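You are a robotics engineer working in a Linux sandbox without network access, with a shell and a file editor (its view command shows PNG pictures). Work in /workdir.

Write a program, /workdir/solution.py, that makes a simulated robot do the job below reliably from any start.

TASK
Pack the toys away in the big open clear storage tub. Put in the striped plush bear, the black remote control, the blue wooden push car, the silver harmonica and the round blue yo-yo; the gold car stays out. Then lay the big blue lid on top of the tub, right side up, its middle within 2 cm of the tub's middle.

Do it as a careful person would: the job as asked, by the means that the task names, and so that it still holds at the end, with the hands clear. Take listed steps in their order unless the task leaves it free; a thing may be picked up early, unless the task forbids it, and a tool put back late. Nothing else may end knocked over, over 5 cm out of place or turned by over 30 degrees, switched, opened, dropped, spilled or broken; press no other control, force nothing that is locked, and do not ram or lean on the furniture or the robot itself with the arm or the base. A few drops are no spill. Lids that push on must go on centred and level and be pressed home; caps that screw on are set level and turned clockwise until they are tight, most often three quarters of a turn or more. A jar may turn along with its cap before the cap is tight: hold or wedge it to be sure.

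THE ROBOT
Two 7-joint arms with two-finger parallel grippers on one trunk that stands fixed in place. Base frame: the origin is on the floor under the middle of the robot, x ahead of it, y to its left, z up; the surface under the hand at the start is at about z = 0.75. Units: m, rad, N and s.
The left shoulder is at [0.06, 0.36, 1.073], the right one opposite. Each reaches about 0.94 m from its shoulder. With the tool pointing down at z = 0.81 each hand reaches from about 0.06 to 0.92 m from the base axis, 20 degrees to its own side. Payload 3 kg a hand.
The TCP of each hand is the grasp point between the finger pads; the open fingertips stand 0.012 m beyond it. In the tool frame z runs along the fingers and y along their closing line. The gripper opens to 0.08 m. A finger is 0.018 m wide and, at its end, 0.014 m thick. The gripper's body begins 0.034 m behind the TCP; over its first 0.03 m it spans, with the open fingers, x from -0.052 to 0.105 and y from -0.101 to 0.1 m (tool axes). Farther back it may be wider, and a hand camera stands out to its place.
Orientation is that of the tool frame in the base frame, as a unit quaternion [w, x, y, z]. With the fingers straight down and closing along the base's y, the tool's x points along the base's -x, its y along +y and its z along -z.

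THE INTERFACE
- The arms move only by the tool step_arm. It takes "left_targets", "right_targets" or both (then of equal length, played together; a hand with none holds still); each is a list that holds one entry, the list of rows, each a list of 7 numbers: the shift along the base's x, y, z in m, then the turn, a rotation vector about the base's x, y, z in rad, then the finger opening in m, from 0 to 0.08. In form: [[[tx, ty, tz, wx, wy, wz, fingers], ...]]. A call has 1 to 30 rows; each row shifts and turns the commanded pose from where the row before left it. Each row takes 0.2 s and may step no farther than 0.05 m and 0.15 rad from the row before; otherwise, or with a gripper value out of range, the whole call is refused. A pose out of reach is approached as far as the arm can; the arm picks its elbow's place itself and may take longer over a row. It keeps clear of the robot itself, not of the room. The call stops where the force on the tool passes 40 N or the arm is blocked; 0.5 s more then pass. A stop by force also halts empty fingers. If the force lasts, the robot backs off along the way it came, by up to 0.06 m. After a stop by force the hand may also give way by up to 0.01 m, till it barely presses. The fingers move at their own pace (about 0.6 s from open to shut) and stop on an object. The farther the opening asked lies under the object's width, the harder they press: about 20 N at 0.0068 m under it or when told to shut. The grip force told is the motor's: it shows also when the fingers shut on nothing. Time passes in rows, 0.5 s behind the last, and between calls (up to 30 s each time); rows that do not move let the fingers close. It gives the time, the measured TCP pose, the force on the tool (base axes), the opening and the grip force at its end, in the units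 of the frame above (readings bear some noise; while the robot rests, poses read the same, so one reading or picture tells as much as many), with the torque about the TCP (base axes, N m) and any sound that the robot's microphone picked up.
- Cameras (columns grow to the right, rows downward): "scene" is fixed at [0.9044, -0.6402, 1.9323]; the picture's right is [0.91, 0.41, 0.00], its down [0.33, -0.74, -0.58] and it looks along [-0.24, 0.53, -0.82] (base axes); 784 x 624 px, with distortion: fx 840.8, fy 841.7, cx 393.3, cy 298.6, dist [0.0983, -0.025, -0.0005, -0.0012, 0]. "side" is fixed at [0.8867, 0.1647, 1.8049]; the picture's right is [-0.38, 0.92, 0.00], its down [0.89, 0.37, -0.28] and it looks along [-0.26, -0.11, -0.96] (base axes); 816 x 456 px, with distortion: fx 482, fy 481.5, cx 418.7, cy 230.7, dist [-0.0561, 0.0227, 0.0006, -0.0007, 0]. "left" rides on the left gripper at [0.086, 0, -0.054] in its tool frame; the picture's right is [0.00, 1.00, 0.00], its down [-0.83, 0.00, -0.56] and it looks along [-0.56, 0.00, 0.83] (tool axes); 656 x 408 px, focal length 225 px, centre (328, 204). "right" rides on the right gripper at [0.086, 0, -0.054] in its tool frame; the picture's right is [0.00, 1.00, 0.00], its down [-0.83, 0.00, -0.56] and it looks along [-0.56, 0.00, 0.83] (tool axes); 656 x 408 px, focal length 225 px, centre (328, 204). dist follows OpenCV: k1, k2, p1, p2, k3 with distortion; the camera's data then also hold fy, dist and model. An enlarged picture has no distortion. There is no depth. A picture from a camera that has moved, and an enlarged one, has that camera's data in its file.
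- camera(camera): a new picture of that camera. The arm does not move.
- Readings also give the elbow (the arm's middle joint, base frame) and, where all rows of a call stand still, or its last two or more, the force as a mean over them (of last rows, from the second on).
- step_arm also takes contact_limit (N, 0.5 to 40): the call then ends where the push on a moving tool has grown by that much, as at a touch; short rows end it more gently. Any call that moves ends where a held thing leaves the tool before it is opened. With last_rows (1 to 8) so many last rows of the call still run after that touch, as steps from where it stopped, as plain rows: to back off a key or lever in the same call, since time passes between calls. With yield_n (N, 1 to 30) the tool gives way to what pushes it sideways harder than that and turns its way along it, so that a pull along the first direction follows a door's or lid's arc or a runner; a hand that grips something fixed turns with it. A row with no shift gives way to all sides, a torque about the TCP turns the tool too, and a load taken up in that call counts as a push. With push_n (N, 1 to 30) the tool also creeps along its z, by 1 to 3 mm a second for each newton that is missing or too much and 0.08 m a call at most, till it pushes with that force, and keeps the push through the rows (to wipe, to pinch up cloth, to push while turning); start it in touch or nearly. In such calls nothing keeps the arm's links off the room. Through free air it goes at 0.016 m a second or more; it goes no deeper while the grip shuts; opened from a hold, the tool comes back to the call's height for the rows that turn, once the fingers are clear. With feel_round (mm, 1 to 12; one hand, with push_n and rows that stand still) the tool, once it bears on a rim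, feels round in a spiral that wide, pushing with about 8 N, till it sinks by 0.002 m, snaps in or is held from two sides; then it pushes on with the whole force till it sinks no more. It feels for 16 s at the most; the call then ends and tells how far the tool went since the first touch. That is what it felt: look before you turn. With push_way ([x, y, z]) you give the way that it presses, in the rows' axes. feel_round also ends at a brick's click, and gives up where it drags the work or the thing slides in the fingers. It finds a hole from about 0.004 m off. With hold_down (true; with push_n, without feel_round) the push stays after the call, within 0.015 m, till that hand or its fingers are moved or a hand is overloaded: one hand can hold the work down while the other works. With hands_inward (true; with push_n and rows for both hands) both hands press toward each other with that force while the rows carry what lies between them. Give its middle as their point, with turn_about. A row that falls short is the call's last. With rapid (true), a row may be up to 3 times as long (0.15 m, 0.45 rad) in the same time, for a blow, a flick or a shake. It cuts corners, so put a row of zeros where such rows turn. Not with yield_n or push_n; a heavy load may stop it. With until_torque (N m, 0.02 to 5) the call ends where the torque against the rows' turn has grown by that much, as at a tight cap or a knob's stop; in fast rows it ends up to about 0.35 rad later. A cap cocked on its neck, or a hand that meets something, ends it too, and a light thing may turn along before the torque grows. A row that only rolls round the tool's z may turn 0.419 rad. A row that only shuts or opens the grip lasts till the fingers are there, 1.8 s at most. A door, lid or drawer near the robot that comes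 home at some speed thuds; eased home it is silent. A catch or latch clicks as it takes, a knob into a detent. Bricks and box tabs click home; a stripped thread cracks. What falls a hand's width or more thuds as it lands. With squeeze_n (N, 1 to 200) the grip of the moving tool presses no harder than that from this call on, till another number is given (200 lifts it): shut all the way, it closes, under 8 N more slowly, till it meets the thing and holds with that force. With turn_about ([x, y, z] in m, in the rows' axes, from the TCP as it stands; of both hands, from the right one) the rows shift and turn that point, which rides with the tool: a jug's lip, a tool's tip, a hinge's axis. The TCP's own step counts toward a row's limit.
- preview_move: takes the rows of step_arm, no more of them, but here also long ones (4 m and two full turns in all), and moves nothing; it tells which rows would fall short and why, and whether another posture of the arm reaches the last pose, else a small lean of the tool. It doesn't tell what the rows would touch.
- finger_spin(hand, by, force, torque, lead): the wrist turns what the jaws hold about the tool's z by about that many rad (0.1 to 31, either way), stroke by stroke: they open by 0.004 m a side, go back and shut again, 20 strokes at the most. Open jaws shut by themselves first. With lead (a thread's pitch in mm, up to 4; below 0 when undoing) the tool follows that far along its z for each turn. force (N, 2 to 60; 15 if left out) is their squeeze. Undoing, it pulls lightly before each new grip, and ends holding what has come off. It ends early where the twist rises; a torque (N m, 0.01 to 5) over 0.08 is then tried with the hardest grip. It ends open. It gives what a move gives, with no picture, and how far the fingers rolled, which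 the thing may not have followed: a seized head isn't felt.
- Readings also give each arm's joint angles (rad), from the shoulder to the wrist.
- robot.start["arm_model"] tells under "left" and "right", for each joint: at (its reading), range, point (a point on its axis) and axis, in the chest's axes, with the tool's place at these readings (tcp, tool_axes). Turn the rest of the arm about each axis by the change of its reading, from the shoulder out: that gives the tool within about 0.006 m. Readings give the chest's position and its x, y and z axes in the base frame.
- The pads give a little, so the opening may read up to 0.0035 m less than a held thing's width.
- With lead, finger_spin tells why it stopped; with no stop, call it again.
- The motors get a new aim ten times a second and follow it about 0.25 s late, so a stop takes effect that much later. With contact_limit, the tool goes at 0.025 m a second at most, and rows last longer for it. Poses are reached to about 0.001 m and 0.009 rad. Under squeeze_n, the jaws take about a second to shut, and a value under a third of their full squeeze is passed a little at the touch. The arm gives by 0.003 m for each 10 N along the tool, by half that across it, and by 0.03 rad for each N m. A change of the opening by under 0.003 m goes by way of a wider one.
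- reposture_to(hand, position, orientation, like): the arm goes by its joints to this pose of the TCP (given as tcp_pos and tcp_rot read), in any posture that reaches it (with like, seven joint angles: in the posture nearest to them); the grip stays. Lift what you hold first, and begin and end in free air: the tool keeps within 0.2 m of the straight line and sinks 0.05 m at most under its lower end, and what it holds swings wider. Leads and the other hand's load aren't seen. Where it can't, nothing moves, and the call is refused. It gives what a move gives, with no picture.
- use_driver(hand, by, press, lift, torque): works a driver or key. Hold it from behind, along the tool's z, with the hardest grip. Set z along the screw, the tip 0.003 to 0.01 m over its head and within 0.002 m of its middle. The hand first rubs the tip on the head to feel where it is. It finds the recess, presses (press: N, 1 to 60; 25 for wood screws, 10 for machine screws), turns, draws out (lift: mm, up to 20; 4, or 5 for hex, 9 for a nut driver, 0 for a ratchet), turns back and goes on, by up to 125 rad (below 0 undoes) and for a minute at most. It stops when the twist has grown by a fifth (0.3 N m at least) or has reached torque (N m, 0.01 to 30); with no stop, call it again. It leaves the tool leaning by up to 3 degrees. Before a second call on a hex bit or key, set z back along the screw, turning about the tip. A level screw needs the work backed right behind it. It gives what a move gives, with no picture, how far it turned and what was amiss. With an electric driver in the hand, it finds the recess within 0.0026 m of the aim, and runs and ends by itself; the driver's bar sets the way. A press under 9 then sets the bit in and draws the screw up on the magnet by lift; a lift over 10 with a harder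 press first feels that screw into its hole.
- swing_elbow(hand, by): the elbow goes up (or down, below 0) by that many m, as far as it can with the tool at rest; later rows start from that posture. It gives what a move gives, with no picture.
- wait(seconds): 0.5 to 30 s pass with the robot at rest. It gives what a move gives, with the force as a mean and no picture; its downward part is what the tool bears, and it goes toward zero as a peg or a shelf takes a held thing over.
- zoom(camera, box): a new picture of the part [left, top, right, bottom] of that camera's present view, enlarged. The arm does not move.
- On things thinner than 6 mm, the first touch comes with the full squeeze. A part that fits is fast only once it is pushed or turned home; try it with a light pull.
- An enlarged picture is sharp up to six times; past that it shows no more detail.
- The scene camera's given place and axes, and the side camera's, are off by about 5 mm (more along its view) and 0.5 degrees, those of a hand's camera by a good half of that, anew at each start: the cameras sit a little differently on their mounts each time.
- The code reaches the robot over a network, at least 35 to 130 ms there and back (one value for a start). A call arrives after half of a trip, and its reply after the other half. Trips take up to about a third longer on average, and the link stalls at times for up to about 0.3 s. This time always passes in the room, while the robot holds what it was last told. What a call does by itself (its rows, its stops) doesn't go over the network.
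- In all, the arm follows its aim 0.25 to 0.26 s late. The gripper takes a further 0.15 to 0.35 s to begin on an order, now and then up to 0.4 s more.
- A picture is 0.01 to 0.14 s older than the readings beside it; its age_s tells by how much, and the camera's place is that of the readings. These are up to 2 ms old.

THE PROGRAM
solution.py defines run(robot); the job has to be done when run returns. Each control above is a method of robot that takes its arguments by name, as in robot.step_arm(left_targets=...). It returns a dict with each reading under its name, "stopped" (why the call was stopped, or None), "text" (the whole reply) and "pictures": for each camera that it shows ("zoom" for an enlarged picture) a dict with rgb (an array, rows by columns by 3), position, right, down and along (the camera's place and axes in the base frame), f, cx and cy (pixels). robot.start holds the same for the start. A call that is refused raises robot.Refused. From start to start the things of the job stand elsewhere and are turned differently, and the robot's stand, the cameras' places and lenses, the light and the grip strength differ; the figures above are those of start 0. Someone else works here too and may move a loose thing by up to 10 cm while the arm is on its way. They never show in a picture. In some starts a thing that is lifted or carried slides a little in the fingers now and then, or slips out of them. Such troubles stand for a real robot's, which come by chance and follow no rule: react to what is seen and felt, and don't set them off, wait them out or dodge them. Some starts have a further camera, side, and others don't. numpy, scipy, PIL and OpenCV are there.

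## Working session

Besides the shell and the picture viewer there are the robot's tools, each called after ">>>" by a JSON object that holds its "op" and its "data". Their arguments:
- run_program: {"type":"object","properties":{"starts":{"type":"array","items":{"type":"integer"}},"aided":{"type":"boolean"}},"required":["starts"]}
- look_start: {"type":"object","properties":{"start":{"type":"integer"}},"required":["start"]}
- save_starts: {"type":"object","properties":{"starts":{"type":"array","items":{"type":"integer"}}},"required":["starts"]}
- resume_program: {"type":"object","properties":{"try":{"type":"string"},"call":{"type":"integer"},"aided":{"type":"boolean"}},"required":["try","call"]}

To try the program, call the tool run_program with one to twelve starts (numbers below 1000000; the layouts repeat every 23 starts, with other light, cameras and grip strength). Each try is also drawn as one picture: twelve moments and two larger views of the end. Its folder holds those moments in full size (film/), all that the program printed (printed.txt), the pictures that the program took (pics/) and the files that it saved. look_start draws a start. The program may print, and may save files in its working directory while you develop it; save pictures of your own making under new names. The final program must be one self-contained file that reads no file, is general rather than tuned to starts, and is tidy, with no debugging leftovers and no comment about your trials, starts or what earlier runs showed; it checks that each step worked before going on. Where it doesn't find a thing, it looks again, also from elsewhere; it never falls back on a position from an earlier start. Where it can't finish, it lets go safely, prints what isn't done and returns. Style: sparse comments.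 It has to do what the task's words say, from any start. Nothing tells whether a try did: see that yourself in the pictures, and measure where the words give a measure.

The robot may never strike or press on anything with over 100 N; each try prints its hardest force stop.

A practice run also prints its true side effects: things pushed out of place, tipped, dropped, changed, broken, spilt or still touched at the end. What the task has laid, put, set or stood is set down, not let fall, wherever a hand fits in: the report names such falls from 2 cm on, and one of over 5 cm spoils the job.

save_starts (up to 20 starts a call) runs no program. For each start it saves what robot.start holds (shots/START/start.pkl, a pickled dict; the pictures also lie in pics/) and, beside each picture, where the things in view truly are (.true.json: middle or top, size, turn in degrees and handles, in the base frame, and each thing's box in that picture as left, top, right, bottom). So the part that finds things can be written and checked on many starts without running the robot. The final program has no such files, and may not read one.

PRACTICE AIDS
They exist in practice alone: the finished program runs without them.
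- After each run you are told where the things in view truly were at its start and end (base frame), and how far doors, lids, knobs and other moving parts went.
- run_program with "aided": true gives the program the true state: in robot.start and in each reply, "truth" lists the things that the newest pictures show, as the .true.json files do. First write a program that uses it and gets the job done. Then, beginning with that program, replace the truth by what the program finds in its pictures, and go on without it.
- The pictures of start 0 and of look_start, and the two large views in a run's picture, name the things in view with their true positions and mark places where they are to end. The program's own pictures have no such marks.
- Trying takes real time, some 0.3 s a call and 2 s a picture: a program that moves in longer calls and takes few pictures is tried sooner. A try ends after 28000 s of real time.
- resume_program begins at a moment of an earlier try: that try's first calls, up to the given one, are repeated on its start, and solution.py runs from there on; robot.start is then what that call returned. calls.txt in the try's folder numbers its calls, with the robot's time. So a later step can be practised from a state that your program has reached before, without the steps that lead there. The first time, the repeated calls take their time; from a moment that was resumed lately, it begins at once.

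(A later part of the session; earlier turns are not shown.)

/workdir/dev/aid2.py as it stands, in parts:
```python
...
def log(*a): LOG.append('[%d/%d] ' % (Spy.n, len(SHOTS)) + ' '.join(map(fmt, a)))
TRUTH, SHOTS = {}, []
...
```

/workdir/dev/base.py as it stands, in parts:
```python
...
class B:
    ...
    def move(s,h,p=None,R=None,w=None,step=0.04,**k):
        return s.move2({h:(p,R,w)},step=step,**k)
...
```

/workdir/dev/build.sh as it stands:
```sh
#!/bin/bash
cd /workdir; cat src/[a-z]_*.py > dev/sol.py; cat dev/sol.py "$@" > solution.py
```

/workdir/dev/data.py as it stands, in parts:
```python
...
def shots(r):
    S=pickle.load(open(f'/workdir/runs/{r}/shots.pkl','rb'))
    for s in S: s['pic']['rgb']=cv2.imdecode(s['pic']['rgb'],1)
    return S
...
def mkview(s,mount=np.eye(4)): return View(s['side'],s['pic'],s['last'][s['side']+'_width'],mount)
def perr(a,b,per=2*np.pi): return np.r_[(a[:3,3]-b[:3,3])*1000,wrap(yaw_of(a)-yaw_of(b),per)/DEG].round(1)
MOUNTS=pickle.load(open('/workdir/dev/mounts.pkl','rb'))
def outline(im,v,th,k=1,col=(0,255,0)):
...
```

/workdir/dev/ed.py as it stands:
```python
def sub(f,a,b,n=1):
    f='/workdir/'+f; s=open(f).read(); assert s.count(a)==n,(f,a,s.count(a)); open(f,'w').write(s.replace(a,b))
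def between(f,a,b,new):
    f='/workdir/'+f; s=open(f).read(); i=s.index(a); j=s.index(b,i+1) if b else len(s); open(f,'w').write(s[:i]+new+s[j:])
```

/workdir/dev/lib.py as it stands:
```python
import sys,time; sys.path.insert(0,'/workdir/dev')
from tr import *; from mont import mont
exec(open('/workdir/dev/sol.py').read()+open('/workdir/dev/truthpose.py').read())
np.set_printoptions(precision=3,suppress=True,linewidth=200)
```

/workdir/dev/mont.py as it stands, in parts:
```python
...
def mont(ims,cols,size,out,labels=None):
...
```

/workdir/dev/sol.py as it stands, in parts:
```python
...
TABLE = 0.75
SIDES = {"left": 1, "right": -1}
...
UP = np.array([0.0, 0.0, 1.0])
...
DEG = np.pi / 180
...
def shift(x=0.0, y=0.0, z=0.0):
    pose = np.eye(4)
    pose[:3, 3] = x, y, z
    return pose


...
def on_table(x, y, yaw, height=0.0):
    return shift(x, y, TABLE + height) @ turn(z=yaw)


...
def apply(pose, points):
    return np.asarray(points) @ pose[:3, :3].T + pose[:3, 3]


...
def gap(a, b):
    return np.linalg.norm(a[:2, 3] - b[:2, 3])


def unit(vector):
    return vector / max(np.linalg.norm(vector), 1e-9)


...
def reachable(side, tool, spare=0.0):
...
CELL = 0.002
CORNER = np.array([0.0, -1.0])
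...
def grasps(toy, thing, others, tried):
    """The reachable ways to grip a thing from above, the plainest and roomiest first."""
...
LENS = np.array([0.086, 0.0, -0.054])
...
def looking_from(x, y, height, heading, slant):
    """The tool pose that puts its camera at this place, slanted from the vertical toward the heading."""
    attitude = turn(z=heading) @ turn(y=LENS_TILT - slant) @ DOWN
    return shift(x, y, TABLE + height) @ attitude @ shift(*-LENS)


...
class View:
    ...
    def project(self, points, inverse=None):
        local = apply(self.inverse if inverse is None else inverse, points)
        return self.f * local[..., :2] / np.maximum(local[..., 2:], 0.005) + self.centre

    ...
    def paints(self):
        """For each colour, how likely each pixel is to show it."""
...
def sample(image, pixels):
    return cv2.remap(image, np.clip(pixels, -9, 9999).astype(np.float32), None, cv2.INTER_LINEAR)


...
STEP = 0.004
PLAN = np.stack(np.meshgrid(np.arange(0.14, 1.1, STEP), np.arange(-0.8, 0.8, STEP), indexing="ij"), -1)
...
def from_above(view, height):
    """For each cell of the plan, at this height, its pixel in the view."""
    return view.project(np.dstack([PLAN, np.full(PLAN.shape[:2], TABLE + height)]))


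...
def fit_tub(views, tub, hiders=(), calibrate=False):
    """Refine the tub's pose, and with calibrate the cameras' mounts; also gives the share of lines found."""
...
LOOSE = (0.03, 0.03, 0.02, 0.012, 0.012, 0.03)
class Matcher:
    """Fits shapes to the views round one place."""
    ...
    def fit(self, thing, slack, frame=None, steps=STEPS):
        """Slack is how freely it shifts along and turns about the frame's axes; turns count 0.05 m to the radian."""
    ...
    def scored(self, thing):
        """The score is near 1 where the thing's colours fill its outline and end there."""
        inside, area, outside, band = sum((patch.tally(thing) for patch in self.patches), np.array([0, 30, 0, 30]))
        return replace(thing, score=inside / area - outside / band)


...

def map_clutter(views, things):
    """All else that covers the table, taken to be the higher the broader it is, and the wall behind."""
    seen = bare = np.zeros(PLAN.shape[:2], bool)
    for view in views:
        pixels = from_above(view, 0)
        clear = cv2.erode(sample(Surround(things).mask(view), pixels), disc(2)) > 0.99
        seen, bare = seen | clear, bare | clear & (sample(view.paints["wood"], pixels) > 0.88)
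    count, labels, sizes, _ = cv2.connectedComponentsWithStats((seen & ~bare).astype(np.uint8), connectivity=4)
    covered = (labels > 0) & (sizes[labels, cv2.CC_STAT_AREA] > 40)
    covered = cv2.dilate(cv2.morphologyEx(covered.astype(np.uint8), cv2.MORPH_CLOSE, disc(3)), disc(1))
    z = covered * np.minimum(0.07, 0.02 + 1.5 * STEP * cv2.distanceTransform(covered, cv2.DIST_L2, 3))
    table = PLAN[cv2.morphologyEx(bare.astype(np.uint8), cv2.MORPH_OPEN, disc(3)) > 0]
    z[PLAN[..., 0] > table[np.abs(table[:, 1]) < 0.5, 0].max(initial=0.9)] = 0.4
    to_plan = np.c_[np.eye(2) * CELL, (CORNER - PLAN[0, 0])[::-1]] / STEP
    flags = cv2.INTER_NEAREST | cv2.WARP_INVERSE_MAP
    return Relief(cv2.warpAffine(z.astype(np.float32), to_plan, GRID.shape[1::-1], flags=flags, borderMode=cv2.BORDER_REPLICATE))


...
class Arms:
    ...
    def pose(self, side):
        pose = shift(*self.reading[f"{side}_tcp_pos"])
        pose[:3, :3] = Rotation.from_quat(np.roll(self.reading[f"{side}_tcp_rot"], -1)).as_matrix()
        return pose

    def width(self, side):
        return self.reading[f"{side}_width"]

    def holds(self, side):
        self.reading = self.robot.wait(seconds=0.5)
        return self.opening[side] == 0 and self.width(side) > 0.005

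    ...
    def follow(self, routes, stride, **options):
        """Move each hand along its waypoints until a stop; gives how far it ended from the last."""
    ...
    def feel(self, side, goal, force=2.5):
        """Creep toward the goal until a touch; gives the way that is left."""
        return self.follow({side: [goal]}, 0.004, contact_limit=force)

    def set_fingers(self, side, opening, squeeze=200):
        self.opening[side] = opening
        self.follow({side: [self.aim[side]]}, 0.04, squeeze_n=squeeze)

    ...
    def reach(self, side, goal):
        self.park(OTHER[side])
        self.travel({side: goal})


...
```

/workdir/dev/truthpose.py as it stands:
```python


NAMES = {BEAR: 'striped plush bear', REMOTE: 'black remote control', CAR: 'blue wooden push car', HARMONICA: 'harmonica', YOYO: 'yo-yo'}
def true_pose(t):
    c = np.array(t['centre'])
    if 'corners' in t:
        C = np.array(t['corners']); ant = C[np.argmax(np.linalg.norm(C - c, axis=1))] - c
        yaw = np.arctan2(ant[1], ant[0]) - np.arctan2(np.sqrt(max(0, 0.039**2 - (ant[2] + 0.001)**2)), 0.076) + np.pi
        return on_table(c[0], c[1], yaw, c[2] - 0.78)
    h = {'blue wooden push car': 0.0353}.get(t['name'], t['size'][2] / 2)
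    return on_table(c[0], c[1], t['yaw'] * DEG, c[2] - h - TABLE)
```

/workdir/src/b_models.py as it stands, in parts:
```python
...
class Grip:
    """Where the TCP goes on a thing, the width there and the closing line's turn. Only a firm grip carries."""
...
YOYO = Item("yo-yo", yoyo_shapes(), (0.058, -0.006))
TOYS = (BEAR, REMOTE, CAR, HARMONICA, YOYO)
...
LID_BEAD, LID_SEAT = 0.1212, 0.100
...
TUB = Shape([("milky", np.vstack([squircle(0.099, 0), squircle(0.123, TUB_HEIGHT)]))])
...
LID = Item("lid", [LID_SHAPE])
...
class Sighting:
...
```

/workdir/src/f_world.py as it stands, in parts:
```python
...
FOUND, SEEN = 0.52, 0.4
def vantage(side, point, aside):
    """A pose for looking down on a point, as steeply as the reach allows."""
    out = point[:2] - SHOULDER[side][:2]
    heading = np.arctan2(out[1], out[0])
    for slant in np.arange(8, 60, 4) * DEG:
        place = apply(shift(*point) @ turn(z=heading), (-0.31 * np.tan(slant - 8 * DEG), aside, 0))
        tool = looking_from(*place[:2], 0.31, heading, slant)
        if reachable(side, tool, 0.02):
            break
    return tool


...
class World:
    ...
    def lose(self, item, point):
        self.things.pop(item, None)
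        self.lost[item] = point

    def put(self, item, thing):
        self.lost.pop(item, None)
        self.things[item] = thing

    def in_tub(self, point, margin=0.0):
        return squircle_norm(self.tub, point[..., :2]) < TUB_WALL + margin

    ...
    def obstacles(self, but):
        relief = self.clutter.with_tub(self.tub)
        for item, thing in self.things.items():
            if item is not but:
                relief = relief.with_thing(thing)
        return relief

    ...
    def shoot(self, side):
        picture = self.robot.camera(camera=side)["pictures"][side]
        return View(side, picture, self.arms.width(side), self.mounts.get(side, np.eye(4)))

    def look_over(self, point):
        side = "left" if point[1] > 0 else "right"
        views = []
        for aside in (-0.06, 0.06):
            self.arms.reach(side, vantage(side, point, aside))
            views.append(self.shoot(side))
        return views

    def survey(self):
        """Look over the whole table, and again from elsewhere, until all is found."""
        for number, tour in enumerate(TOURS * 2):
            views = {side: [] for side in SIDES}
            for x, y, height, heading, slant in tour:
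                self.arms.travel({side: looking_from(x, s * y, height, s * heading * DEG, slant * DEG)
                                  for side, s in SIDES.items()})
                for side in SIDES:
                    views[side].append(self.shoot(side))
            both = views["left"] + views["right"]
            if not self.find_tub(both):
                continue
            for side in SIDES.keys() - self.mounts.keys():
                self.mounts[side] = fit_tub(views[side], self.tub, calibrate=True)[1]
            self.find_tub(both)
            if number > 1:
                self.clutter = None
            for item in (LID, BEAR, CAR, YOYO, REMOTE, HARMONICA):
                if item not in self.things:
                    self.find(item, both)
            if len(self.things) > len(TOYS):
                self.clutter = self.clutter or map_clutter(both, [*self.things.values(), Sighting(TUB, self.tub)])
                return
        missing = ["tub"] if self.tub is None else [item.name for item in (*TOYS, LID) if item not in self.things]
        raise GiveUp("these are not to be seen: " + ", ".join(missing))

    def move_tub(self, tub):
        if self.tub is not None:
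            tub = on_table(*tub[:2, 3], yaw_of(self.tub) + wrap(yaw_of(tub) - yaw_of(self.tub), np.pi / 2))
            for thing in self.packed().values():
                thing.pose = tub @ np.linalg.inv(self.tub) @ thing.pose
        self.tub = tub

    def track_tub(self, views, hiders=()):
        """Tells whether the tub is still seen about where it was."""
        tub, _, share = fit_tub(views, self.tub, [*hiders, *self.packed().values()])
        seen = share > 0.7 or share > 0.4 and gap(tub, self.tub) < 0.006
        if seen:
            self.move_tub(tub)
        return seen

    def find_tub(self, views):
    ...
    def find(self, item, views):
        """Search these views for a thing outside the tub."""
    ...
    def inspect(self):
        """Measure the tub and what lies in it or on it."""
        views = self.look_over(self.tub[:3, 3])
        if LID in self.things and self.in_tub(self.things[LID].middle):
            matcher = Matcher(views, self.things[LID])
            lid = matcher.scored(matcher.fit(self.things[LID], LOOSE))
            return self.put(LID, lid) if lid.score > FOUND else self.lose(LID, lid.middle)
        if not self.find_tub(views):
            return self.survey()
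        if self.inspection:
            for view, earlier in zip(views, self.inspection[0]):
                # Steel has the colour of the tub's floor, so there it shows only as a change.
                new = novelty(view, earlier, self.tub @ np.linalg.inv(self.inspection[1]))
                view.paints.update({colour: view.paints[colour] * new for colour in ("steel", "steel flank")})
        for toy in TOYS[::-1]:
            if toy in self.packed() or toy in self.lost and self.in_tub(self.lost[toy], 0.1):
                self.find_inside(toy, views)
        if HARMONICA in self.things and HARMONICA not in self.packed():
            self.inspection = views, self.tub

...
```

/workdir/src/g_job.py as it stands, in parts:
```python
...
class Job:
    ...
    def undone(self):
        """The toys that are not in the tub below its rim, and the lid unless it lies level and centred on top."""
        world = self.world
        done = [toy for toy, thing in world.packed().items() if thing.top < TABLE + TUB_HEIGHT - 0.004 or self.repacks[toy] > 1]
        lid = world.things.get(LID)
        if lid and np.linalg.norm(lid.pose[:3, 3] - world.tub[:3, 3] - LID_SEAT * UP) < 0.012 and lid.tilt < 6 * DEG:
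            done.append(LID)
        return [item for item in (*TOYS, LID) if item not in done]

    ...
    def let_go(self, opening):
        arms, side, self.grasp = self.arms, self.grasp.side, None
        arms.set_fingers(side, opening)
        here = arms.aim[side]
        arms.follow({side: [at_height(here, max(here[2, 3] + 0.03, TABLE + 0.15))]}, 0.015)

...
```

```bash
cd /workdir; cat > /tmp/e2.py <<'E'
import sys; sys.path.insert(0,'/workdir/dev')
from ed import *
sub('src/f_world.py','''        tool = looking_from(*place[:2], 0.31, heading, slant)''','''        tool = looking_from(*place[:2], height, heading, slant)''')
sub('src/f_world.py','''    heading = np.arctan2(out[1], out[0])
''','''    heading, height = np.arctan2(out[1], out[0]), np.clip(point[2] - TABLE + 0.26, 0.31, 0.37)
''')
sub('src/f_world.py','''    def look_over(self, point):
        side = "left" if point[1] > 0 else "right"
''','''    def look_over(self, point, side=None):
        side = side or ("left" if point[1] > 0 else "right")
''')
sub('src/f_world.py','''            views = {side: [] for side in SIDES}
''','''            views = []
''')
between('src/f_world.py','''                for side in SIDES:
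                    views[side]''','''            if number > 1:''','''                views += map(self.shoot, SIDES)
            if not self.find_tub(views):
                continue
            if not self.mounts:
                self.calibrate(views)
''')
sub('src/f_world.py','self.find(item, both)','self.find(item, views)')
sub('src/f_world.py','map_clutter(both,','map_clutter(views,')
sub('src/f_world.py','''    def move_tub(self''','''    def calibrate(self, views):
        """Find how the cameras sit on their mounts, from these views and steep ones of the empty tub."""
        steep = [view for side in SIDES for view in self.look_over(self.tub[:3, 3], side)]
        before = self.tub
        if self.find_tub(steep):
            self.tub, self.mounts, _ = fit_tub(steep + views * (gap(before, self.tub) < 0.012), self.tub, calibrate=True)

    def move_tub(self''')
sub('src/f_world.py','views * (gap(before, self.tub) < 0.012)','views * int(gap(before, self.tub) < 0.012)')
sub('src/f_world.py','''        """Tells whether the tub is still seen about where it was."""''','''        """Tells whether the tub is still seen about where it was. A single view is trusted only for a clear move."""''')
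sub('src/f_world.py','''        if seen:
            self.move_tub(tub)''','''        if seen and (len(views) > 1 or gap(tub, self.tub) > 0.006):
            self.move_tub(tub)''')
sub('src/f_world.py','''        views = self.look_over(self.tub[:3, 3])
        if LID in self.things and self.in_tub(self.things[LID].middle):
            matcher = Matcher(views, self.things[LID])
            lid = matcher.scored(matcher.fit(self.things[LID], LOOSE))
            return self.put(LID, lid) if lid.score > FOUND else self.lose(LID, lid.middle)
''','''        lid = self.things.get(LID)
        if lid and self.in_tub(lid.middle):
            matcher = Matcher(self.look_over(lid.middle), lid)
            lid = matcher.scored(matcher.fit(lid, LOOSE))
            return self.put(LID, lid) if lid.score > FOUND else self.lose(LID, lid.middle)
        views = self.look_over(self.tub[:3, 3])
''')
sub('src/g_job.py','''        if lid and np.linalg.norm(lid.pose[:3, 3] - world.tub[:3, 3] - LID_SEAT * UP) < 0.012 and lid.tilt < 6 * DEG:''',
'''        if lid and gap(lid.pose, world.tub) < 0.011 and abs(lid.pose[2, 3] - TABLE - LID_SEAT) < 0.014 and lid.tilt < 6 * DEG:''')
E
python /tmp/e2.py
cat > dev/e9.py <<'E'


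def _run(robot):
    job = Job(robot); w, arms = job.world, job.arms
    w.survey(); shape = YOYO.shapes[0]
    for x, z, sq in ((.012, .030, 10), (.012, .025, 10), (.016, .030, 10), (.016, .025, 10), (.016, .025, 4), (.020, .030, 10), (.020, .025, 10), (.020, .025, 4), (.024, .025, 4), (.024, .025, 10), (.028, .025, 4)):
        c = np.array(TRUTH['yo-yo']['centre'])
        if TRUTH['yo-yo']['tilt'] % 180 > 5: break
        th = w.things[YOYO] = Sighting(shape, on_table(*c[:2], 0))
        shape.grips = [Grip(x, z, .055, firm=False)]
        opts = [g for g in grasps(YOYO, th, w.obstacles(YOYO), []) if abs(np.arccos(-g.tool[2, 2]) / DEG - 38) < .2 and g.tool[:2, 2] @ (c - g.tool[:3, 3])[:2] > 0 and reachable(g.side, g.tool, .004)]
        if not opts or opts[0].cost > 9: log('none', x, z); continue
        g = opts[0]; side = g.side
        try:
            arms.reach(side, shift(z=.08) @ g.tool); left = arms.feel(side, g.tool, 3.5); w.shoot(side)
            c = np.array(TRUTH['yo-yo']['centre']); d = unit(g.tool[:3, 2] * (1, 1, 0)); p = arms.pose(side)[:3, 3]
            arms.set_fingers(side, 0.0, sq); w1 = arms.width(side); w.shoot(side); c1 = np.array(TRUTH['yo-yo']['centre']); t1 = TRUTH['yo-yo']['tilt']
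            arms.follow({side: [shift(*-.012 * d) @ g.tool]}, .006); w2 = arms.width(side)
            arms.holds(side); arms.holds(side); arms.holds(side); w.shoot(side); c2 = np.array(TRUTH['yo-yo']['centre'])
            log('RES', x, z, sq, side, 'cost', g.cost, 'true short', (c - p) @ d, 'z', p[2] - TABLE, 'w %.4f %.4f %.4f' % (w1, w2, arms.width(side)), 'moved', (c1 - c) @ d, (c2 - c) @ d, 'tilt', t1, TRUTH['yo-yo']['tilt'])
        except Halt: pass
        job.grasp = g; job.let_go(.08); w.shoot(side)
E
dev/build.sh dev/truthpose.py dev/aid2.py dev/e9.py
```

```text
(no output)
```

>>> {"op": "run_program", "data": {"starts": [19,8], "aided": true}}

```text
start 19: the program ran to its end; ended at 332 s after 174 calls; force stops 0; side effects: none; picture: runs/015_start19/film.png
truly, at the start (base frame, m): striped plush bear middle [0.609, -0.276, 0.78]; clear storage tub middle [0.454, 0.13, 0.804], turned -90.0 degrees; blue wooden push car middle [0.626, 0.071, 0.785], turned -108.0 degrees; black remote control middle [0.743, -0.233, 0.765], turned -60.0 degrees; yo-yo middle [0.855, -0.012, 0.768], turned 80.0 degrees; harmonica middle [0.622, -0.091, 0.76], turned 54.0 degrees; blue tub lid middle [0.334, -0.19, 0.757], turned -90.0 degrees; rear push car wheels middle [0.638, 0.107, 0.766], turned to 0.0 degrees (shut 0.0, open 360.0); front push car wheels middle [0.614, 0.035, 0.766], turned to 0.0 degrees (shut 0.0, open 360.0); rear axle middle [0.628, -0.432, 0.765], turned to -0.0 degrees (shut 0.0, open 360.0); left car door middle [0.685, -0.398, 0.779], turned to 0.0 degrees (shut 0.0, open 60.0)
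truly, at the end (base frame, m): striped plush bear middle [0.609, -0.276, 0.78]; clear storage tub middle [0.454, 0.13, 0.804], turned -90.0 degrees; blue wooden push car middle [0.626, 0.071, 0.785], turned -108.0 degrees; black remote control middle [0.743, -0.233, 0.765], turned -60.0 degrees; yo-yo middle [0.757, -0.062, 0.768], turned 84.0 degrees; harmonica middle [0.622, -0.091, 0.76], turned 54.0 degrees; blue tub lid middle [0.334, -0.19, 0.757], turned -90.0 degrees; front push car wheels middle [0.614, 0.035, 0.766], turned to 0.0 degrees (shut 0.0, open 360.0); rear push car wheels middle [0.638, 0.107, 0.766], turned to 0.0 degrees (shut 0.0, open 360.0); clear pencil case middle [0.867, -0.186, 0.76], turned -90.0 degrees; orange forward key middle [0.712, -0.213, 0.767], slid to -0.0 (shut 0.0, open 0.002); clear pencil case lid middle [0.931, -0.186, 0.791], turned to 134.7 degrees (shut 0.0, open 110.0); small steel screwdriver middle [0.655, -0.535, 0.754], turned -149.0 degrees; right car door middle [0.686, -0.465, 0.779], turned to 0.0 degrees (shut 0.0, open 60.0); rear axle middle [0.628, -0.432, 0.765], turned to -0.0 degrees (shut 0.0, open 360.0); gold toy car middle [0.68, -0.431, 0.781], turned -89.0 degrees
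truly, parts that move: rear push car wheels turns from 0 (shut) to 360 (open) degrees: 0 at the start, 0 to 0 on the way, 0 at the end; front push car wheels turns from 0 (shut) to 360 (open) degrees: 0 at the start, 0 to 0 on the way, 0 at the end; rear axle turns from 0 (shut) to 360 (open) degrees: -0 at the start, -0 to -0 on the way, -0 at the end; left car door turns from 0 (shut) to 60 (open) degrees: 0 at the start, 0 to 0 on the way, 0 at the end; orange forward key slides from 0 (shut) to 2 (open) mm: -0 at the start, -0 to -0 on the way, -0 at the end; black reverse key slides from 0 (shut) to 2 (open) mm: -0 at the start, -0 to -0 on the way, -0 at the end; left front wheel turns from 0 (shut) to 360 (open) degrees: 0 at the start, 0 to 0 on the way, 0 at the end; clear pencil case lid turns from 0 (shut) to 110 (open) degrees: 134.7 at the start, 134.7 to 134.7 on the way, 134.7 at the end

start 8: the program ran to its end; ended at 308 s after 151 calls; force stops 0; side effects: none; picture: runs/015_start8/film.png
truly, at the start (base frame, m): striped plush bear middle [0.591, -0.215, 0.78]; clear storage tub middle [0.49, 0.226, 0.804], turned -90.0 degrees; blue wooden push car middle [0.847, 0.36, 0.785], turned -32.0 degrees; black remote control middle [0.758, -0.196, 0.765], turned 4.0 degrees; yo-yo middle [0.862, 0.082, 0.768], turned 140.0 degrees; harmonica middle [0.678, 0.052, 0.76], turned 108.0 degrees; blue tub lid middle [0.37, -0.094, 0.757], turned -90.0 degrees; battery middle [0.56, 0.435, 0.761], turned 3.0 degrees; battery middle [0.56, 0.47, 0.761], turned 0.0 degrees; white battery tray middle [0.56, 0.47, 0.757], turned -90.0 degrees; rear axle middle [0.663, -0.336, 0.765], turned to -0.0 degrees (shut 0.0, open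 360.0); left car door middle [0.72, -0.302, 0.779], turned to 0.0 degrees (shut 0.0, open 60.0); orange forward key middle [0.726, -0.214, 0.767], slid to -0.0 (shut 0.0, open 0.002); battery middle [0.56, 0.505, 0.761], turned -3.0 degrees; gold toy car middle [0.715, -0.335, 0.781], turned -89.0 degrees; black reverse key middle [0.757, -0.21, 0.766], slid to -0.0 (shut 0.0, open 0.002)
truly, at the end (base frame, m): striped plush bear middle [0.591, -0.215, 0.78]; clear storage tub middle [0.49, 0.226, 0.804], turned -90.0 degrees; blue wooden push car middle [0.847, 0.36, 0.785], turned -32.0 degrees; black remote control middle [0.758, -0.196, 0.765], turned 4.0 degrees; yo-yo middle [0.866, -0.011, 0.768], turned 148.0 degrees; harmonica middle [0.678, 0.052, 0.76], turned 108.0 degrees; blue tub lid middle [0.37, -0.094, 0.757], turned -90.0 degrees; clear pencil case middle [0.869, -0.144, 0.76], turned -90.0 degrees; clear pencil case lid middle [0.935, -0.143, 0.788], turned to 140.7 degrees (shut 0.0, open 110.0); black reverse key middle [0.757, -0.21, 0.766], slid to -0.0 (shut 0.0, open 0.002); orange forward key middle [0.726, -0.214, 0.767], slid to -0.0 (shut 0.0, open 0.002); left front wheel middle [0.767, -0.298, 0.765], turned to 0.0 degrees (shut 0.0, open 360.0); left car door middle [0.72, -0.302, 0.779], turned to 0.0 degrees (shut 0.0, open 60.0); front push car wheels middle [0.879, 0.34, 0.766], turned to 0.0 degrees (shut 0.0, open 360.0); gold toy car middle [0.715, -0.335, 0.781], turned -89.0 degrees; rear push car wheels middle [0.815, 0.38, 0.766], turned to 0.0 degrees (shut 0.0, open 360.0)
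truly, parts that move: rear axle turns from 0 (shut) to 360 (open) degrees: -0 at the start, -0 to -0 on the way, -0 at the end; left car door turns from 0 (shut) to 60 (open) degrees: 0 at the start, 0 to 0 on the way, 0 at the end; orange forward key slides from 0 (shut) to 2 (open) mm: -0 at the start, -0 to -0 on the way, -0 at the end; black reverse key slides from 0 (shut) to 2 (open) mm: -0 at the start, -0 to -0 on the way, -0 at the end; right car door turns from 0 (shut) to 60 (open) degrees: 0 at the start, 0 to 0 on the way, 0 at the end; left front wheel turns from 0 (shut) to 360 (open) degrees: 0 at the start, 0 to 0 on the way, 0 at the end; clear pencil case lid turns from 0 (shut) to 110 (open) degrees: 134.7 at the start, 134.7 to 140.7 on the way, 140.7 at the end; kitchen scale tare button slides from 0 (shut) to 2 (open) mm: -0 at the start, -0 to -0 on the way, -0 at the end
```

```bash
cd /workdir; for d in runs/015*; do echo == $d; grep "RES\|none\|STOP\|survey\|HALT" $d/log.txt | cut -c1-260; done
```

```text
== runs/015_start19
[22/12] survey tub e[0 1] y-0 lid e[-1  0  0] y-1 t0/0 s0.87 bear e[0 0 0] y-0 t0/None s0.76 car e[0 0 0] y-0 t0/0 s0.85 yo-y e[1 0 0] y-0 t0/0 s0.85 cont e[0 0 0] y-2 t0/0 s0.71 harm e[0 1 0] y-0 t0/0 s0.82
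[34/15] RES 0.012 0.030 10 left cost 5.095 true short 0.013 z 0.032 w 0.0537 0.0537 0.0537 moved 0.000 -0.013 tilt 0 0
[47/19] RES 0.012 0.025 10 left cost 5.095 true short 0.013 z 0.027 w 0.0529 0.0528 0.0528 moved 0.000 -0.011 tilt 0 0
[60/23] RES 0.016 0.030 10 left cost 5.335 true short 0.017 z 0.033 w 0.0520 0.0520 0.0520 moved 0.000 -0.012 tilt 0 0
[76/27] RES 0.016 0.025 10 right cost 5.335 true short 0.015 z 0.023 w 0.0503 0.0498 0.0498 moved 0.001 -0.011 tilt 0 0
[89/31] RES 0.016 0.025 4 right cost 5.335 true short 0.014 z 0.023 w 0.0517 0.0517 0.0517 moved 0.000 -0.012 tilt 0 0
[102/35] RES 0.020 0.030 10 right cost 5.575 true short 0.019 z 0.029 w 0.0512 0.0500 0.0500 moved 0.000 -0.010 tilt 0 1
[118/39] RES 0.020 0.025 10 left cost 5.575 true short 0.019 z 0.028 w 0.0507 0.0505 0.0505 moved 0.000 -0.013 tilt 0 0
[131/43] RES 0.020 0.025 4 left cost 5.575 true short 0.020 z 0.028 w 0.0503 0.0500 0.0500 moved 0.000 -0.012 tilt 1 1
[145/47] RES 0.024 0.025 4 left cost 5.815 true short 0.021 z 0.029 w 0.0100 0.0002 0.0002 moved 0.017 0.018 tilt 0 0
[158/51] RES 0.024 0.025 10 left cost 5.815 true short 0.022 z 0.029 w 0.0002 0.0002 0.0002 moved 0.018 0.018 tilt 0 0
[171/55] RES 0.028 0.025 4 left cost 6.055 true short 0.026 z 0.030 w 0.0000 0.0000 0.0000 moved 0.017 0.017 tilt 0 0
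== runs/015_start8
[22/12] survey tub e[-1  0] y-0 lid e[0 1 0] y-0 t0/0 s0.88 bear e[-1  0  0] y3 t0/None s0.70 car e[0 0 0] y-0 t0/0 s0.78 yo-y e[0 1 0] y0 t0/0 s0.86 cont e[3 0 0] y-1 t0/0 s0.71 harm e[-1  0  0] y-0 t0/0 s0.88
[34/15] RES 0.012 0.030 10 left cost 5.095 true short 0.013 z 0.031 w 0.0530 0.0530 0.0530 moved 0.000 -0.012 tilt 0 0
[47/19] RES 0.012 0.025 10 left cost 5.149 true short 0.012 z 0.027 w 0.0531 0.0527 0.0527 moved 0.000 -0.013 tilt 0 0
[62/23] RES 0.016 0.030 10 left cost 5.335 true short 0.017 z 0.031 w 0.0526 0.0526 0.0526 moved 0.000 -0.011 tilt 0 0
[78/27] RES 0.016 0.025 10 right cost 5.335 true short 0.015 z 0.025 w 0.0516 0.0516 0.0516 moved 0.000 -0.013 tilt 0 0
[91/31] RES 0.016 0.025 4 right cost 5.335 true short 0.015 z 0.026 w 0.0522 0.0518 0.0518 moved 0.000 -0.012 tilt 0 0
[104/35] RES 0.020 0.030 10 right cost 5.575 true short 0.020 z 0.050 w 0.0001 0.0001 0.0001 moved 0.000 0.000 tilt 0 0
[117/39] RES 0.020 0.025 10 right cost 5.575 true short 0.019 z 0.024 w 0.0000 0.0000 0.0000 moved 0.017 0.017 tilt 0 0
[135/43] RES 0.020 0.025 4 left cost 5.575 true short 0.019 z 0.025 w 0.0001 0.0001 0.0001 moved 0.019 0.019 tilt 0 0
[138/44] none 0.024 0.025
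[138/44] none 0.024 0.025
[148/47] RES 0.028 0.025 4 left cost 7.055 true short 0.028 z 0.026 w 0.0000 0.0000 0.0000 moved 0.011 0.011 tilt 0 0
```

```bash
cd /workdir; cat > /tmp/c6.py <<'E'
import sys; sys.path.insert(0,'dev')
from data import *
for r in ('015_start19','015_start8','013_start84'):
    S=pickle.load(open(f'runs/{r}/shots.pkl','rb')); E=[]
    for s in S:
        L=s['last']; side=s['side']
        tool=shift(*L[side+'_tcp_pos']); tool[:3,:3]=Rotation.from_quat(np.roll(L[side+'_tcp_rot'],-1)).as_matrix()
        E.append(np.linalg.norm(apply(tool,LENS)-s['pic']['position'])*1000)
    print(r,np.round(E,1))
    print(' '.join('%s%.1f'%(s['side'][0],(s['pic']['position'][2]-1.06)*1000) for s in S if 'look_over' in s['tag']))
E
python /tmp/c6.py
```

```text
015_start19 [0.5 0.3 0.6 0.3 0.4 0.7 0.2 0.6 0.3 0.2 0.5 0.4 0.4 0.4 0.3 0.2 0.3 0.2 0.3 0.3 0.3 0.5 0.2 0.5 0.5 0.6 0.5 0.6 0.4 0.4 0.6 0.5 0.6 0.7 0.6 0.4 0.3 0.4 0.5 0.3 0.2 0.2 0.1 0.2 0.5 0.4 0.4 0.3 0.4
 0.3 0.3 0.4 0.3 0.4 0.1 0.4]
l0.3 l0.3 r-0.6 r-1.8
015_start8 [0.4 0.5 0.5 0.7 0.3 0.5 0.4 0.6 0.7 0.4 0.6 0.6 0.2 0.3 0.4 0.2 0.4 0.3 0.2 0.2 0.4 0.4 0.3 0.6 0.6 0.5 0.4 0.5 0.5 0.6 0.4 0.7 0.5 0.7 0.6 0.7 0.6 0.7 0.5 0.8 0.3 0.4 0.3 0.6 0.4 0.6 0.3 0.5]
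l0.3 l-1.2 r0.8 r-0.5
013_start84 [0.7 1.3 0.5 1.4 0.6 1.  0.3 1.  0.4 0.4 1.  0.9 0.8 0.1 0.6 1.  0.7 1.  0.5 0.3 0.9 0.6 0.5 0.5 0.2 0.2 0.8 0.3 0.3 0.4 0.4 0.5 0.8 0.5 0.8 0.6 0.5 0.8 0.5 0.8 0.7 0.6 1.2 1.1 0.9 1.  0.6 0.5 0.4
 0.2 0.5 0.3 0.6 0.6 0.6 0.5 0.7 0.6 0.7 0.4 0.3 1.  1.1 0.6 0.6 0.9 0.6 0.9 0.2 0.2 0.6 0.7 0.5 0.7 0.7 0.6 0.7 0.5]
l-0.5 l-0.8 l-0.5 l-0.9 l-2.2 l-1.0 l-0.4 l-0.2 l0.1 l0.4 l0.2 l0.4 l0.1 l0.1 l0.3 l0.6 l0.6 l1.4 r1.5 r2.2 l-0.9 l-0.1 l0.9 l0.8 l0.8 l1.3 l1.0 l1.7 l0.8 l1.0 r-0.7 r-0.4 l-0.3 l-1.8 l-1.3 l-1.4 l-1.7 l-1.6
```

```bash
cd /workdir; cat > /tmp/c7.py <<'E'
import sys; sys.path.insert(0,'dev')
from data import *
S=shots('015_start8'); m=S[-1]['mounts']
for i in (11,31,32,33,34,-1): print(i,{k:(v['centre'],v.get('size')) for k,v in S[i]['truth'].items() if 'pencil case' in k or k=='yo-yo'})
V=[mkview(s,m[s['side']]) for s in S[:8]]; s=S[12]
items={i.name:i for i in (*TOYS,LID)}
th=[Sighting(items[n].shapes[k],p) for n,(k,p) in s['things'].items()]
cl=map_clutter(V,th+[Sighting(TUB,s['tub'])])
im=cv2.applyColorMap(np.clip(cl.z/0.08*255,0,255).astype(np.uint8),cv2.COLORMAP_JET)[:,:,::-1].copy()
for n,t in S[11]['truth'].items():
    i,j=((np.array(t['centre'][:2])-CORNER)/CELL).astype(int); cv2.circle(im,(int(j),int(i)),3,(255,255,255),-1)
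im=im[150:600,150:900][::-1,::-1]
mont([im,S[5]['pic']['rgb'],S[32]['pic']['rgb'],S[4]['pic']['rgb']],2,(750,460),'v/cl.png')
E
python /tmp/c7.py
```

```text
11 {'yo-yo': ([0.862, 0.082, 0.768], [0.055, 0.055, 0.036]), 'clear pencil case': ([0.867, -0.136, 0.76], [0.211, 0.067, 0.021]), 'clear pencil case lid': ([0.931, -0.136, 0.791], None)}
31 {'yo-yo': ([0.803, 0.076, 0.768], [0.055, 0.055, 0.036]), 'clear pencil case': ([0.867, -0.136, 0.76], [0.211, 0.067, 0.021]), 'clear pencil case lid': ([0.931, -0.136, 0.791], None)}
32 {'yo-yo': ([0.822, 0.015, 0.768], [0.055, 0.055, 0.036]), 'clear pencil case': ([0.867, -0.136, 0.76], [0.211, 0.067, 0.021]), 'clear pencil case lid': ([0.931, -0.136, 0.791], None)}
33 {'yo-yo': ([0.822, 0.015, 0.768], [0.055, 0.055, 0.036]), 'clear pencil case': ([0.867, -0.136, 0.76], [0.211, 0.067, 0.021]), 'clear pencil case lid': ([0.931, -0.136, 0.791], None)}
34 {'yo-yo': ([0.822, 0.015, 0.768], [0.055, 0.055, 0.036]), 'clear pencil case': ([0.867, -0.136, 0.76], [0.211, 0.067, 0.021]), 'clear pencil case lid': ([0.931, -0.136, 0.791], None)}
-1 {'yo-yo': ([0.866, -0.011, 0.768], [0.055, 0.055, 0.036]), 'clear pencil case': ([0.869, -0.144, 0.76], [0.211, 0.067, 0.021]), 'clear pencil case lid': ([0.935, -0.143, 0.788], None), 'blue pencil case lid': ([0.925, -0.353, 0.776], None)}
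```

View /workdir/v/cl.png

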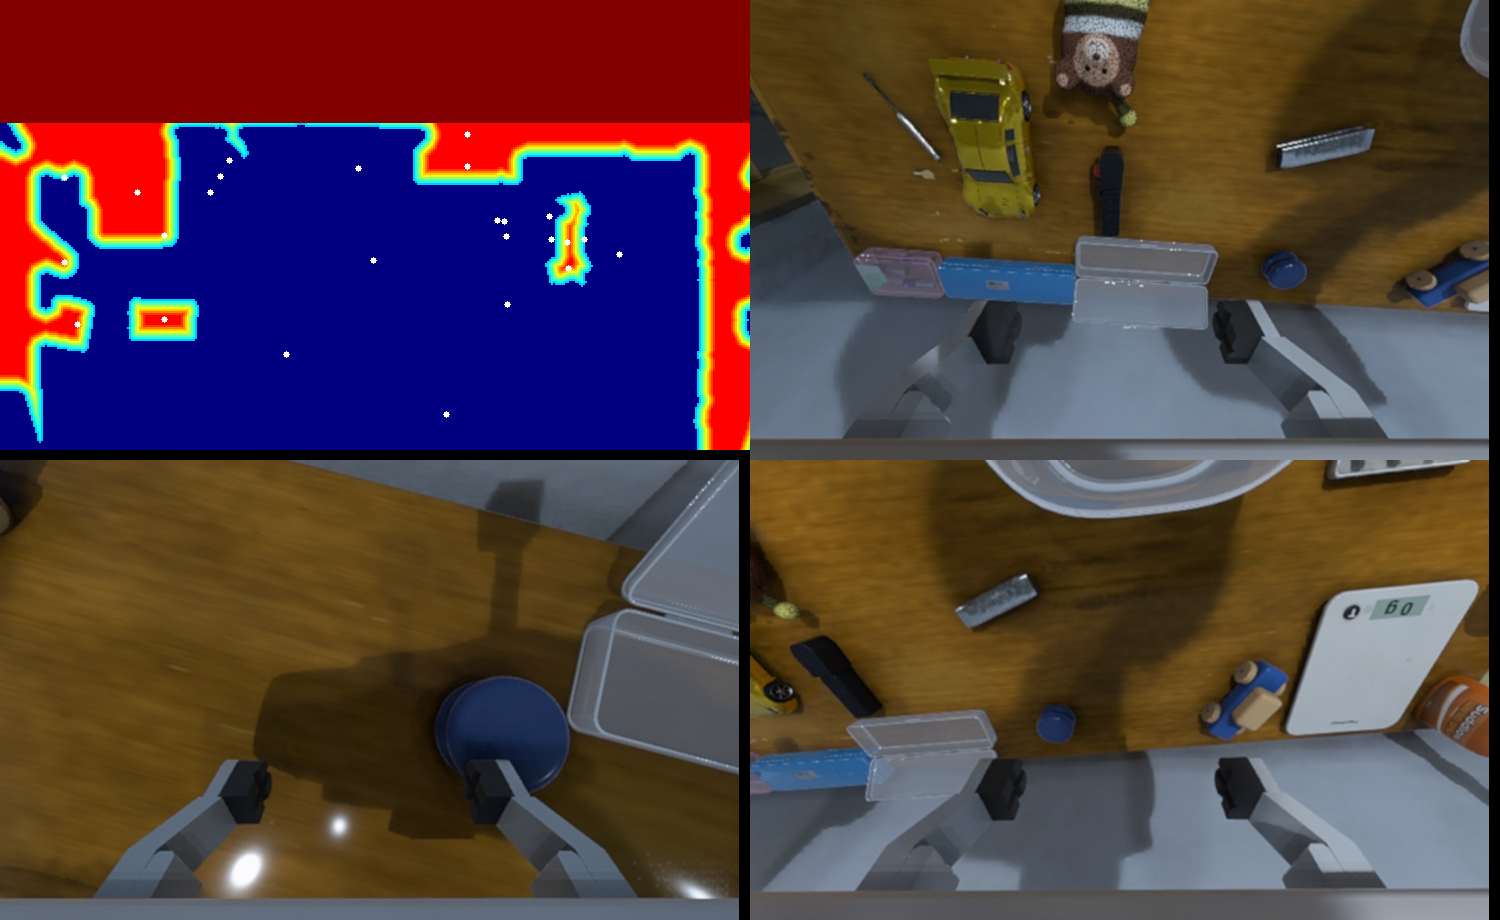

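```bash
cd /workdir
cat > /tmp/c8.py <<'E'
import sys; sys.path.insert(0,'dev')
from data import *
MM=pickle.load(open('dev/m13.pkl','rb'))
ims=[];lab=[]
for r in ('013_start87','015_start8','013_start73','013_start80','012_start53','013_start78','013_start75','013_start84'):
    S=shots(r); m=MM.get(r) or S[-1]['mounts']
    V=[mkview(s,m[s['side']]) for s in S[:8]]; t=S[9]['truth']['gold toy car']
    if r.endswith('87'): print(t)
    i,j=((np.array(t['centre'][:2])-PLAN[0,0])/STEP).astype(int); W=np.s_[i-32:i+32,j-24:j+24]
    best=min(V,key=lambda v:np.linalg.norm(v.pose[:2,3]-t['centre'][:2])+(sample(v.clear,from_above(v,0))[W].mean()<.9))
    P=np.stack(np.meshgrid(np.arange(-.128,.128,.001)+PLAN[i,j,0],np.arange(-.096,.096,.001)+PLAN[i,j,1],[.78],indexing='ij'),-1)[:,:,0]
    a=(255*(sample(best.rgb,best.project(P))/255.)**.7).astype(np.uint8)
    w=np.array([sample(v.paints['wood'],from_above(v,0))[W] for v in V]); c=np.array([sample(v.clear,from_above(v,0))[W]>.99 for v in V])
    w3=np.array([sample(v.paints['wood'],from_above(v,.03))[W] for v in V]); c3=np.array([sample(v.clear,from_above(v,.03))[W]>.99 for v in V])
    out=[a]+[np.dstack([cv2.resize((np.clip(x,0,1)*255).astype(np.uint8),(192,256),interpolation=0)]*3) for x in ((w*c).max(0),(w3*c3).sum(0)/c3.sum(0))]
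    box=apply(on_table(*t['centre'][:2],t['yaw']*DEG),np.array([(1,1,0),(1,-1,0),(-1,-1,0),(-1,1,0)])*np.array(t['size'])/2)
    for o in out: cv2.polylines(o,[np.rint(((box[:,:2]-PLAN[i,j])*1000+(128,96))[:,::-1]).astype(np.int32)],True,(0,255,0))
    ims.append(np.vstack([o[:256,:192] for o in out])); lab.append(r[-2:])
mont(ims,8,(192,768),'v/gold.png',lab)
E
python /tmp/c8.py
```

```text
{'name': 'gold toy car', 'centre': [0.747, -0.431, 0.781], 'size': [0.085, 0.182, 0.049], 'yaw': -89.0, 'tilt': 0, 'foot_top_z': [0.756, 0.805]}
```

View /workdir/v/gold.png

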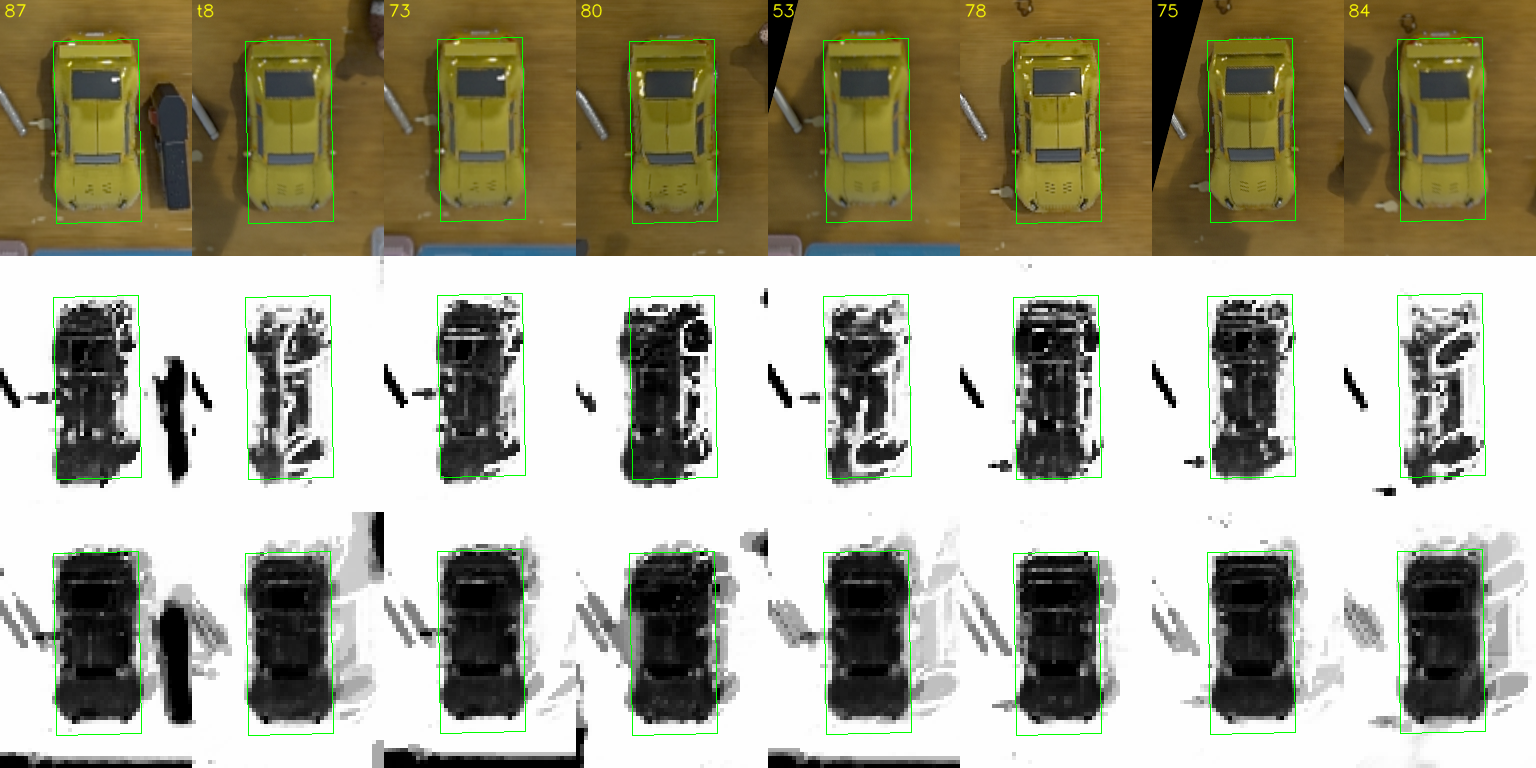

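```bash
cd /workdir; awk '/TAKE remote/{p=1} p' runs/013_start87/log.txt | grep -v 'inspect\|reposture' | cut -c1-200 | head -12; cat > /tmp/c9.py <<'E'
import sys; sys.path.insert(0,'dev')
from data import *
S=shots('013_start87'); prev=None
for i,s in enumerate(S):
    T=s['truth']; cur=[T.get(k) for k in ('orange forward key','rear axle','gold toy car')]
    d=[{k:v for k,v in c.items() if k not in('name','centre','size','foot_top_z','box')} if c else None for c in cur]
    if d!=prev: print(i,s['tag'][-18:],d,T['gold toy car']['centre'] if cur[2] else '')
    prev=d
for i in (14,15,16): print(i,S[i]['truth']['black remote control'])
mont([S[i]['pic']['rgb'] for i in (14,15)],2,(656,408),'v/r87.png')
E
python /tmp/c9.py
```

```text
[37/15] TAKE remote control right cost 6.500 grip (0.046 0.000 False) lean [-3.  8.]
[40/16]   recheck cont e[ 2 -1  0] y-1 t0/0 s0.84 drift 0.002
[43/17]   recheck cont e[-1 -2  0] y-1 t0/0 s0.71 drift 0.003
[44/17]   width 0.026
[44/17]   DRAW [-0.042  0.074  0.   ] 0.032
[52/19] find cont e[ 2 -1 -1] y-1 t0/0 s0.83
[61/21] TAKE remote control right cost 0.166 grip (0.024 0.000 True) lean [ 0. -0.]
[65/22]   recheck cont e[ 1  0 -1] y0 t0/0 s0.80 drift 0.002
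[66/22]    t 151 black remote control moved [-0.052 -0.006  0.   ] tilt 0
[67/22]    t 156 black remote control moved [-0.03  -0.003  0.   ] tilt 0
[68/23]   recheck cont e[41 32 -1] y42 t0/0 s0.26 drift 0.093
[72/24]   recheck cont e[-1 -2 -1] y-0 t0/0 s0.76 drift 0.086
0 ork/refresh/survey [{'moves': 'slides', 'axis': [-0.09, 1.0, 0.0], 'now': -0.0, 'shut_open': [0.0, 0.002]}, {'moves': 'turns', 'axis': [-0.02, 1.0, 0.0], 'pivot': [0.695, -0.432, 0.765], 'now': -0.0, 'shut_open': [0.0, 360.0]}, None] 
6 ork/refresh/survey [{'moves': 'slides', 'axis': [-0.09, 1.0, 0.0], 'now': -0.0, 'shut_open': [0.0, 0.002]}, {'moves': 'turns', 'axis': [-0.02, 1.0, 0.0], 'pivot': [0.695, -0.432, 0.765], 'now': -0.0, 'shut_open': [0.0, 360.0]}, {'yaw': -89.0, 'tilt': 0}] [0.747, -0.431, 0.781]
17 /refresh/look_over [{'moves': 'slides', 'axis': [-0.33, 0.94, 0.0], 'now': -0.0, 'shut_open': [0.0, 0.002]}, {'moves': 'turns', 'axis': [-0.05, 1.0, 0.0], 'pivot': [0.698, -0.438, 0.765], 'now': 6.9, 'shut_open': [0.0, 360.0]}, {'yaw': -87.0, 'tilt': 0}] [0.75, -0.436, 0.781]
22 pack/take/recheck [{'moves': 'slides', 'axis': [-0.38, 0.92, 0.0], 'now': -0.0, 'shut_open': [0.0, 0.002]}, {'moves': 'turns', 'axis': [-0.05, 1.0, 0.0], 'pivot': [0.698, -0.438, 0.765], 'now': 6.9, 'shut_open': [0.0, 360.0]}, {'yaw': -87.0, 'tilt': 0}] [0.75, -0.436, 0.781]
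30 run/work/pack/stow [{'moves': 'slides', 'axis': [0.87, -0.5, 0.0], 'now': -0.0, 'shut_open': [0.0, 0.002]}, {'moves': 'turns', 'axis': [-0.05, 1.0, 0.0], 'pivot': [0.698, -0.438, 0.765], 'now': 6.9, 'shut_open': [0.0, 360.0]}, {'yaw': -87.0, 'tilt': 0}] [0.75, -0.436, 0.781]
31 /inspect/look_over [{'moves': 'slides', 'axis': [-0.86, 0.51, 0.0], 'now': -0.0, 'shut_open': [0.0, 0.002]}, {'moves': 'turns', 'axis': [-0.05, 1.0, 0.0], 'pivot': [0.698, -0.438, 0.765], 'now': 6.9, 'shut_open': [0.0, 360.0]}, {'yaw': -87.0, 'tilt': 0}] [0.75, -0.436, 0.781]
14 {'name': 'black remote control', 'centre': [0.771, -0.352, 0.765], 'size': [0.118, 0.03, 0.031], 'yaw': 5.0, 'tilt': 0, 'foot_top_z': [0.75, 0.781]}
15 {'name': 'black remote control', 'centre': [0.771, -0.352, 0.765], 'size': [0.118, 0.03, 0.031], 'yaw': 5.0, 'tilt': 0, 'foot_top_z': [0.75, 0.781]}
16 {'name': 'black remote control', 'centre': [0.771, -0.352, 0.765], 'size': [0.118, 0.03, 0.031], 'yaw': 5.0, 'tilt': 0, 'foot_top_z': [0.75, 0.781]}
```

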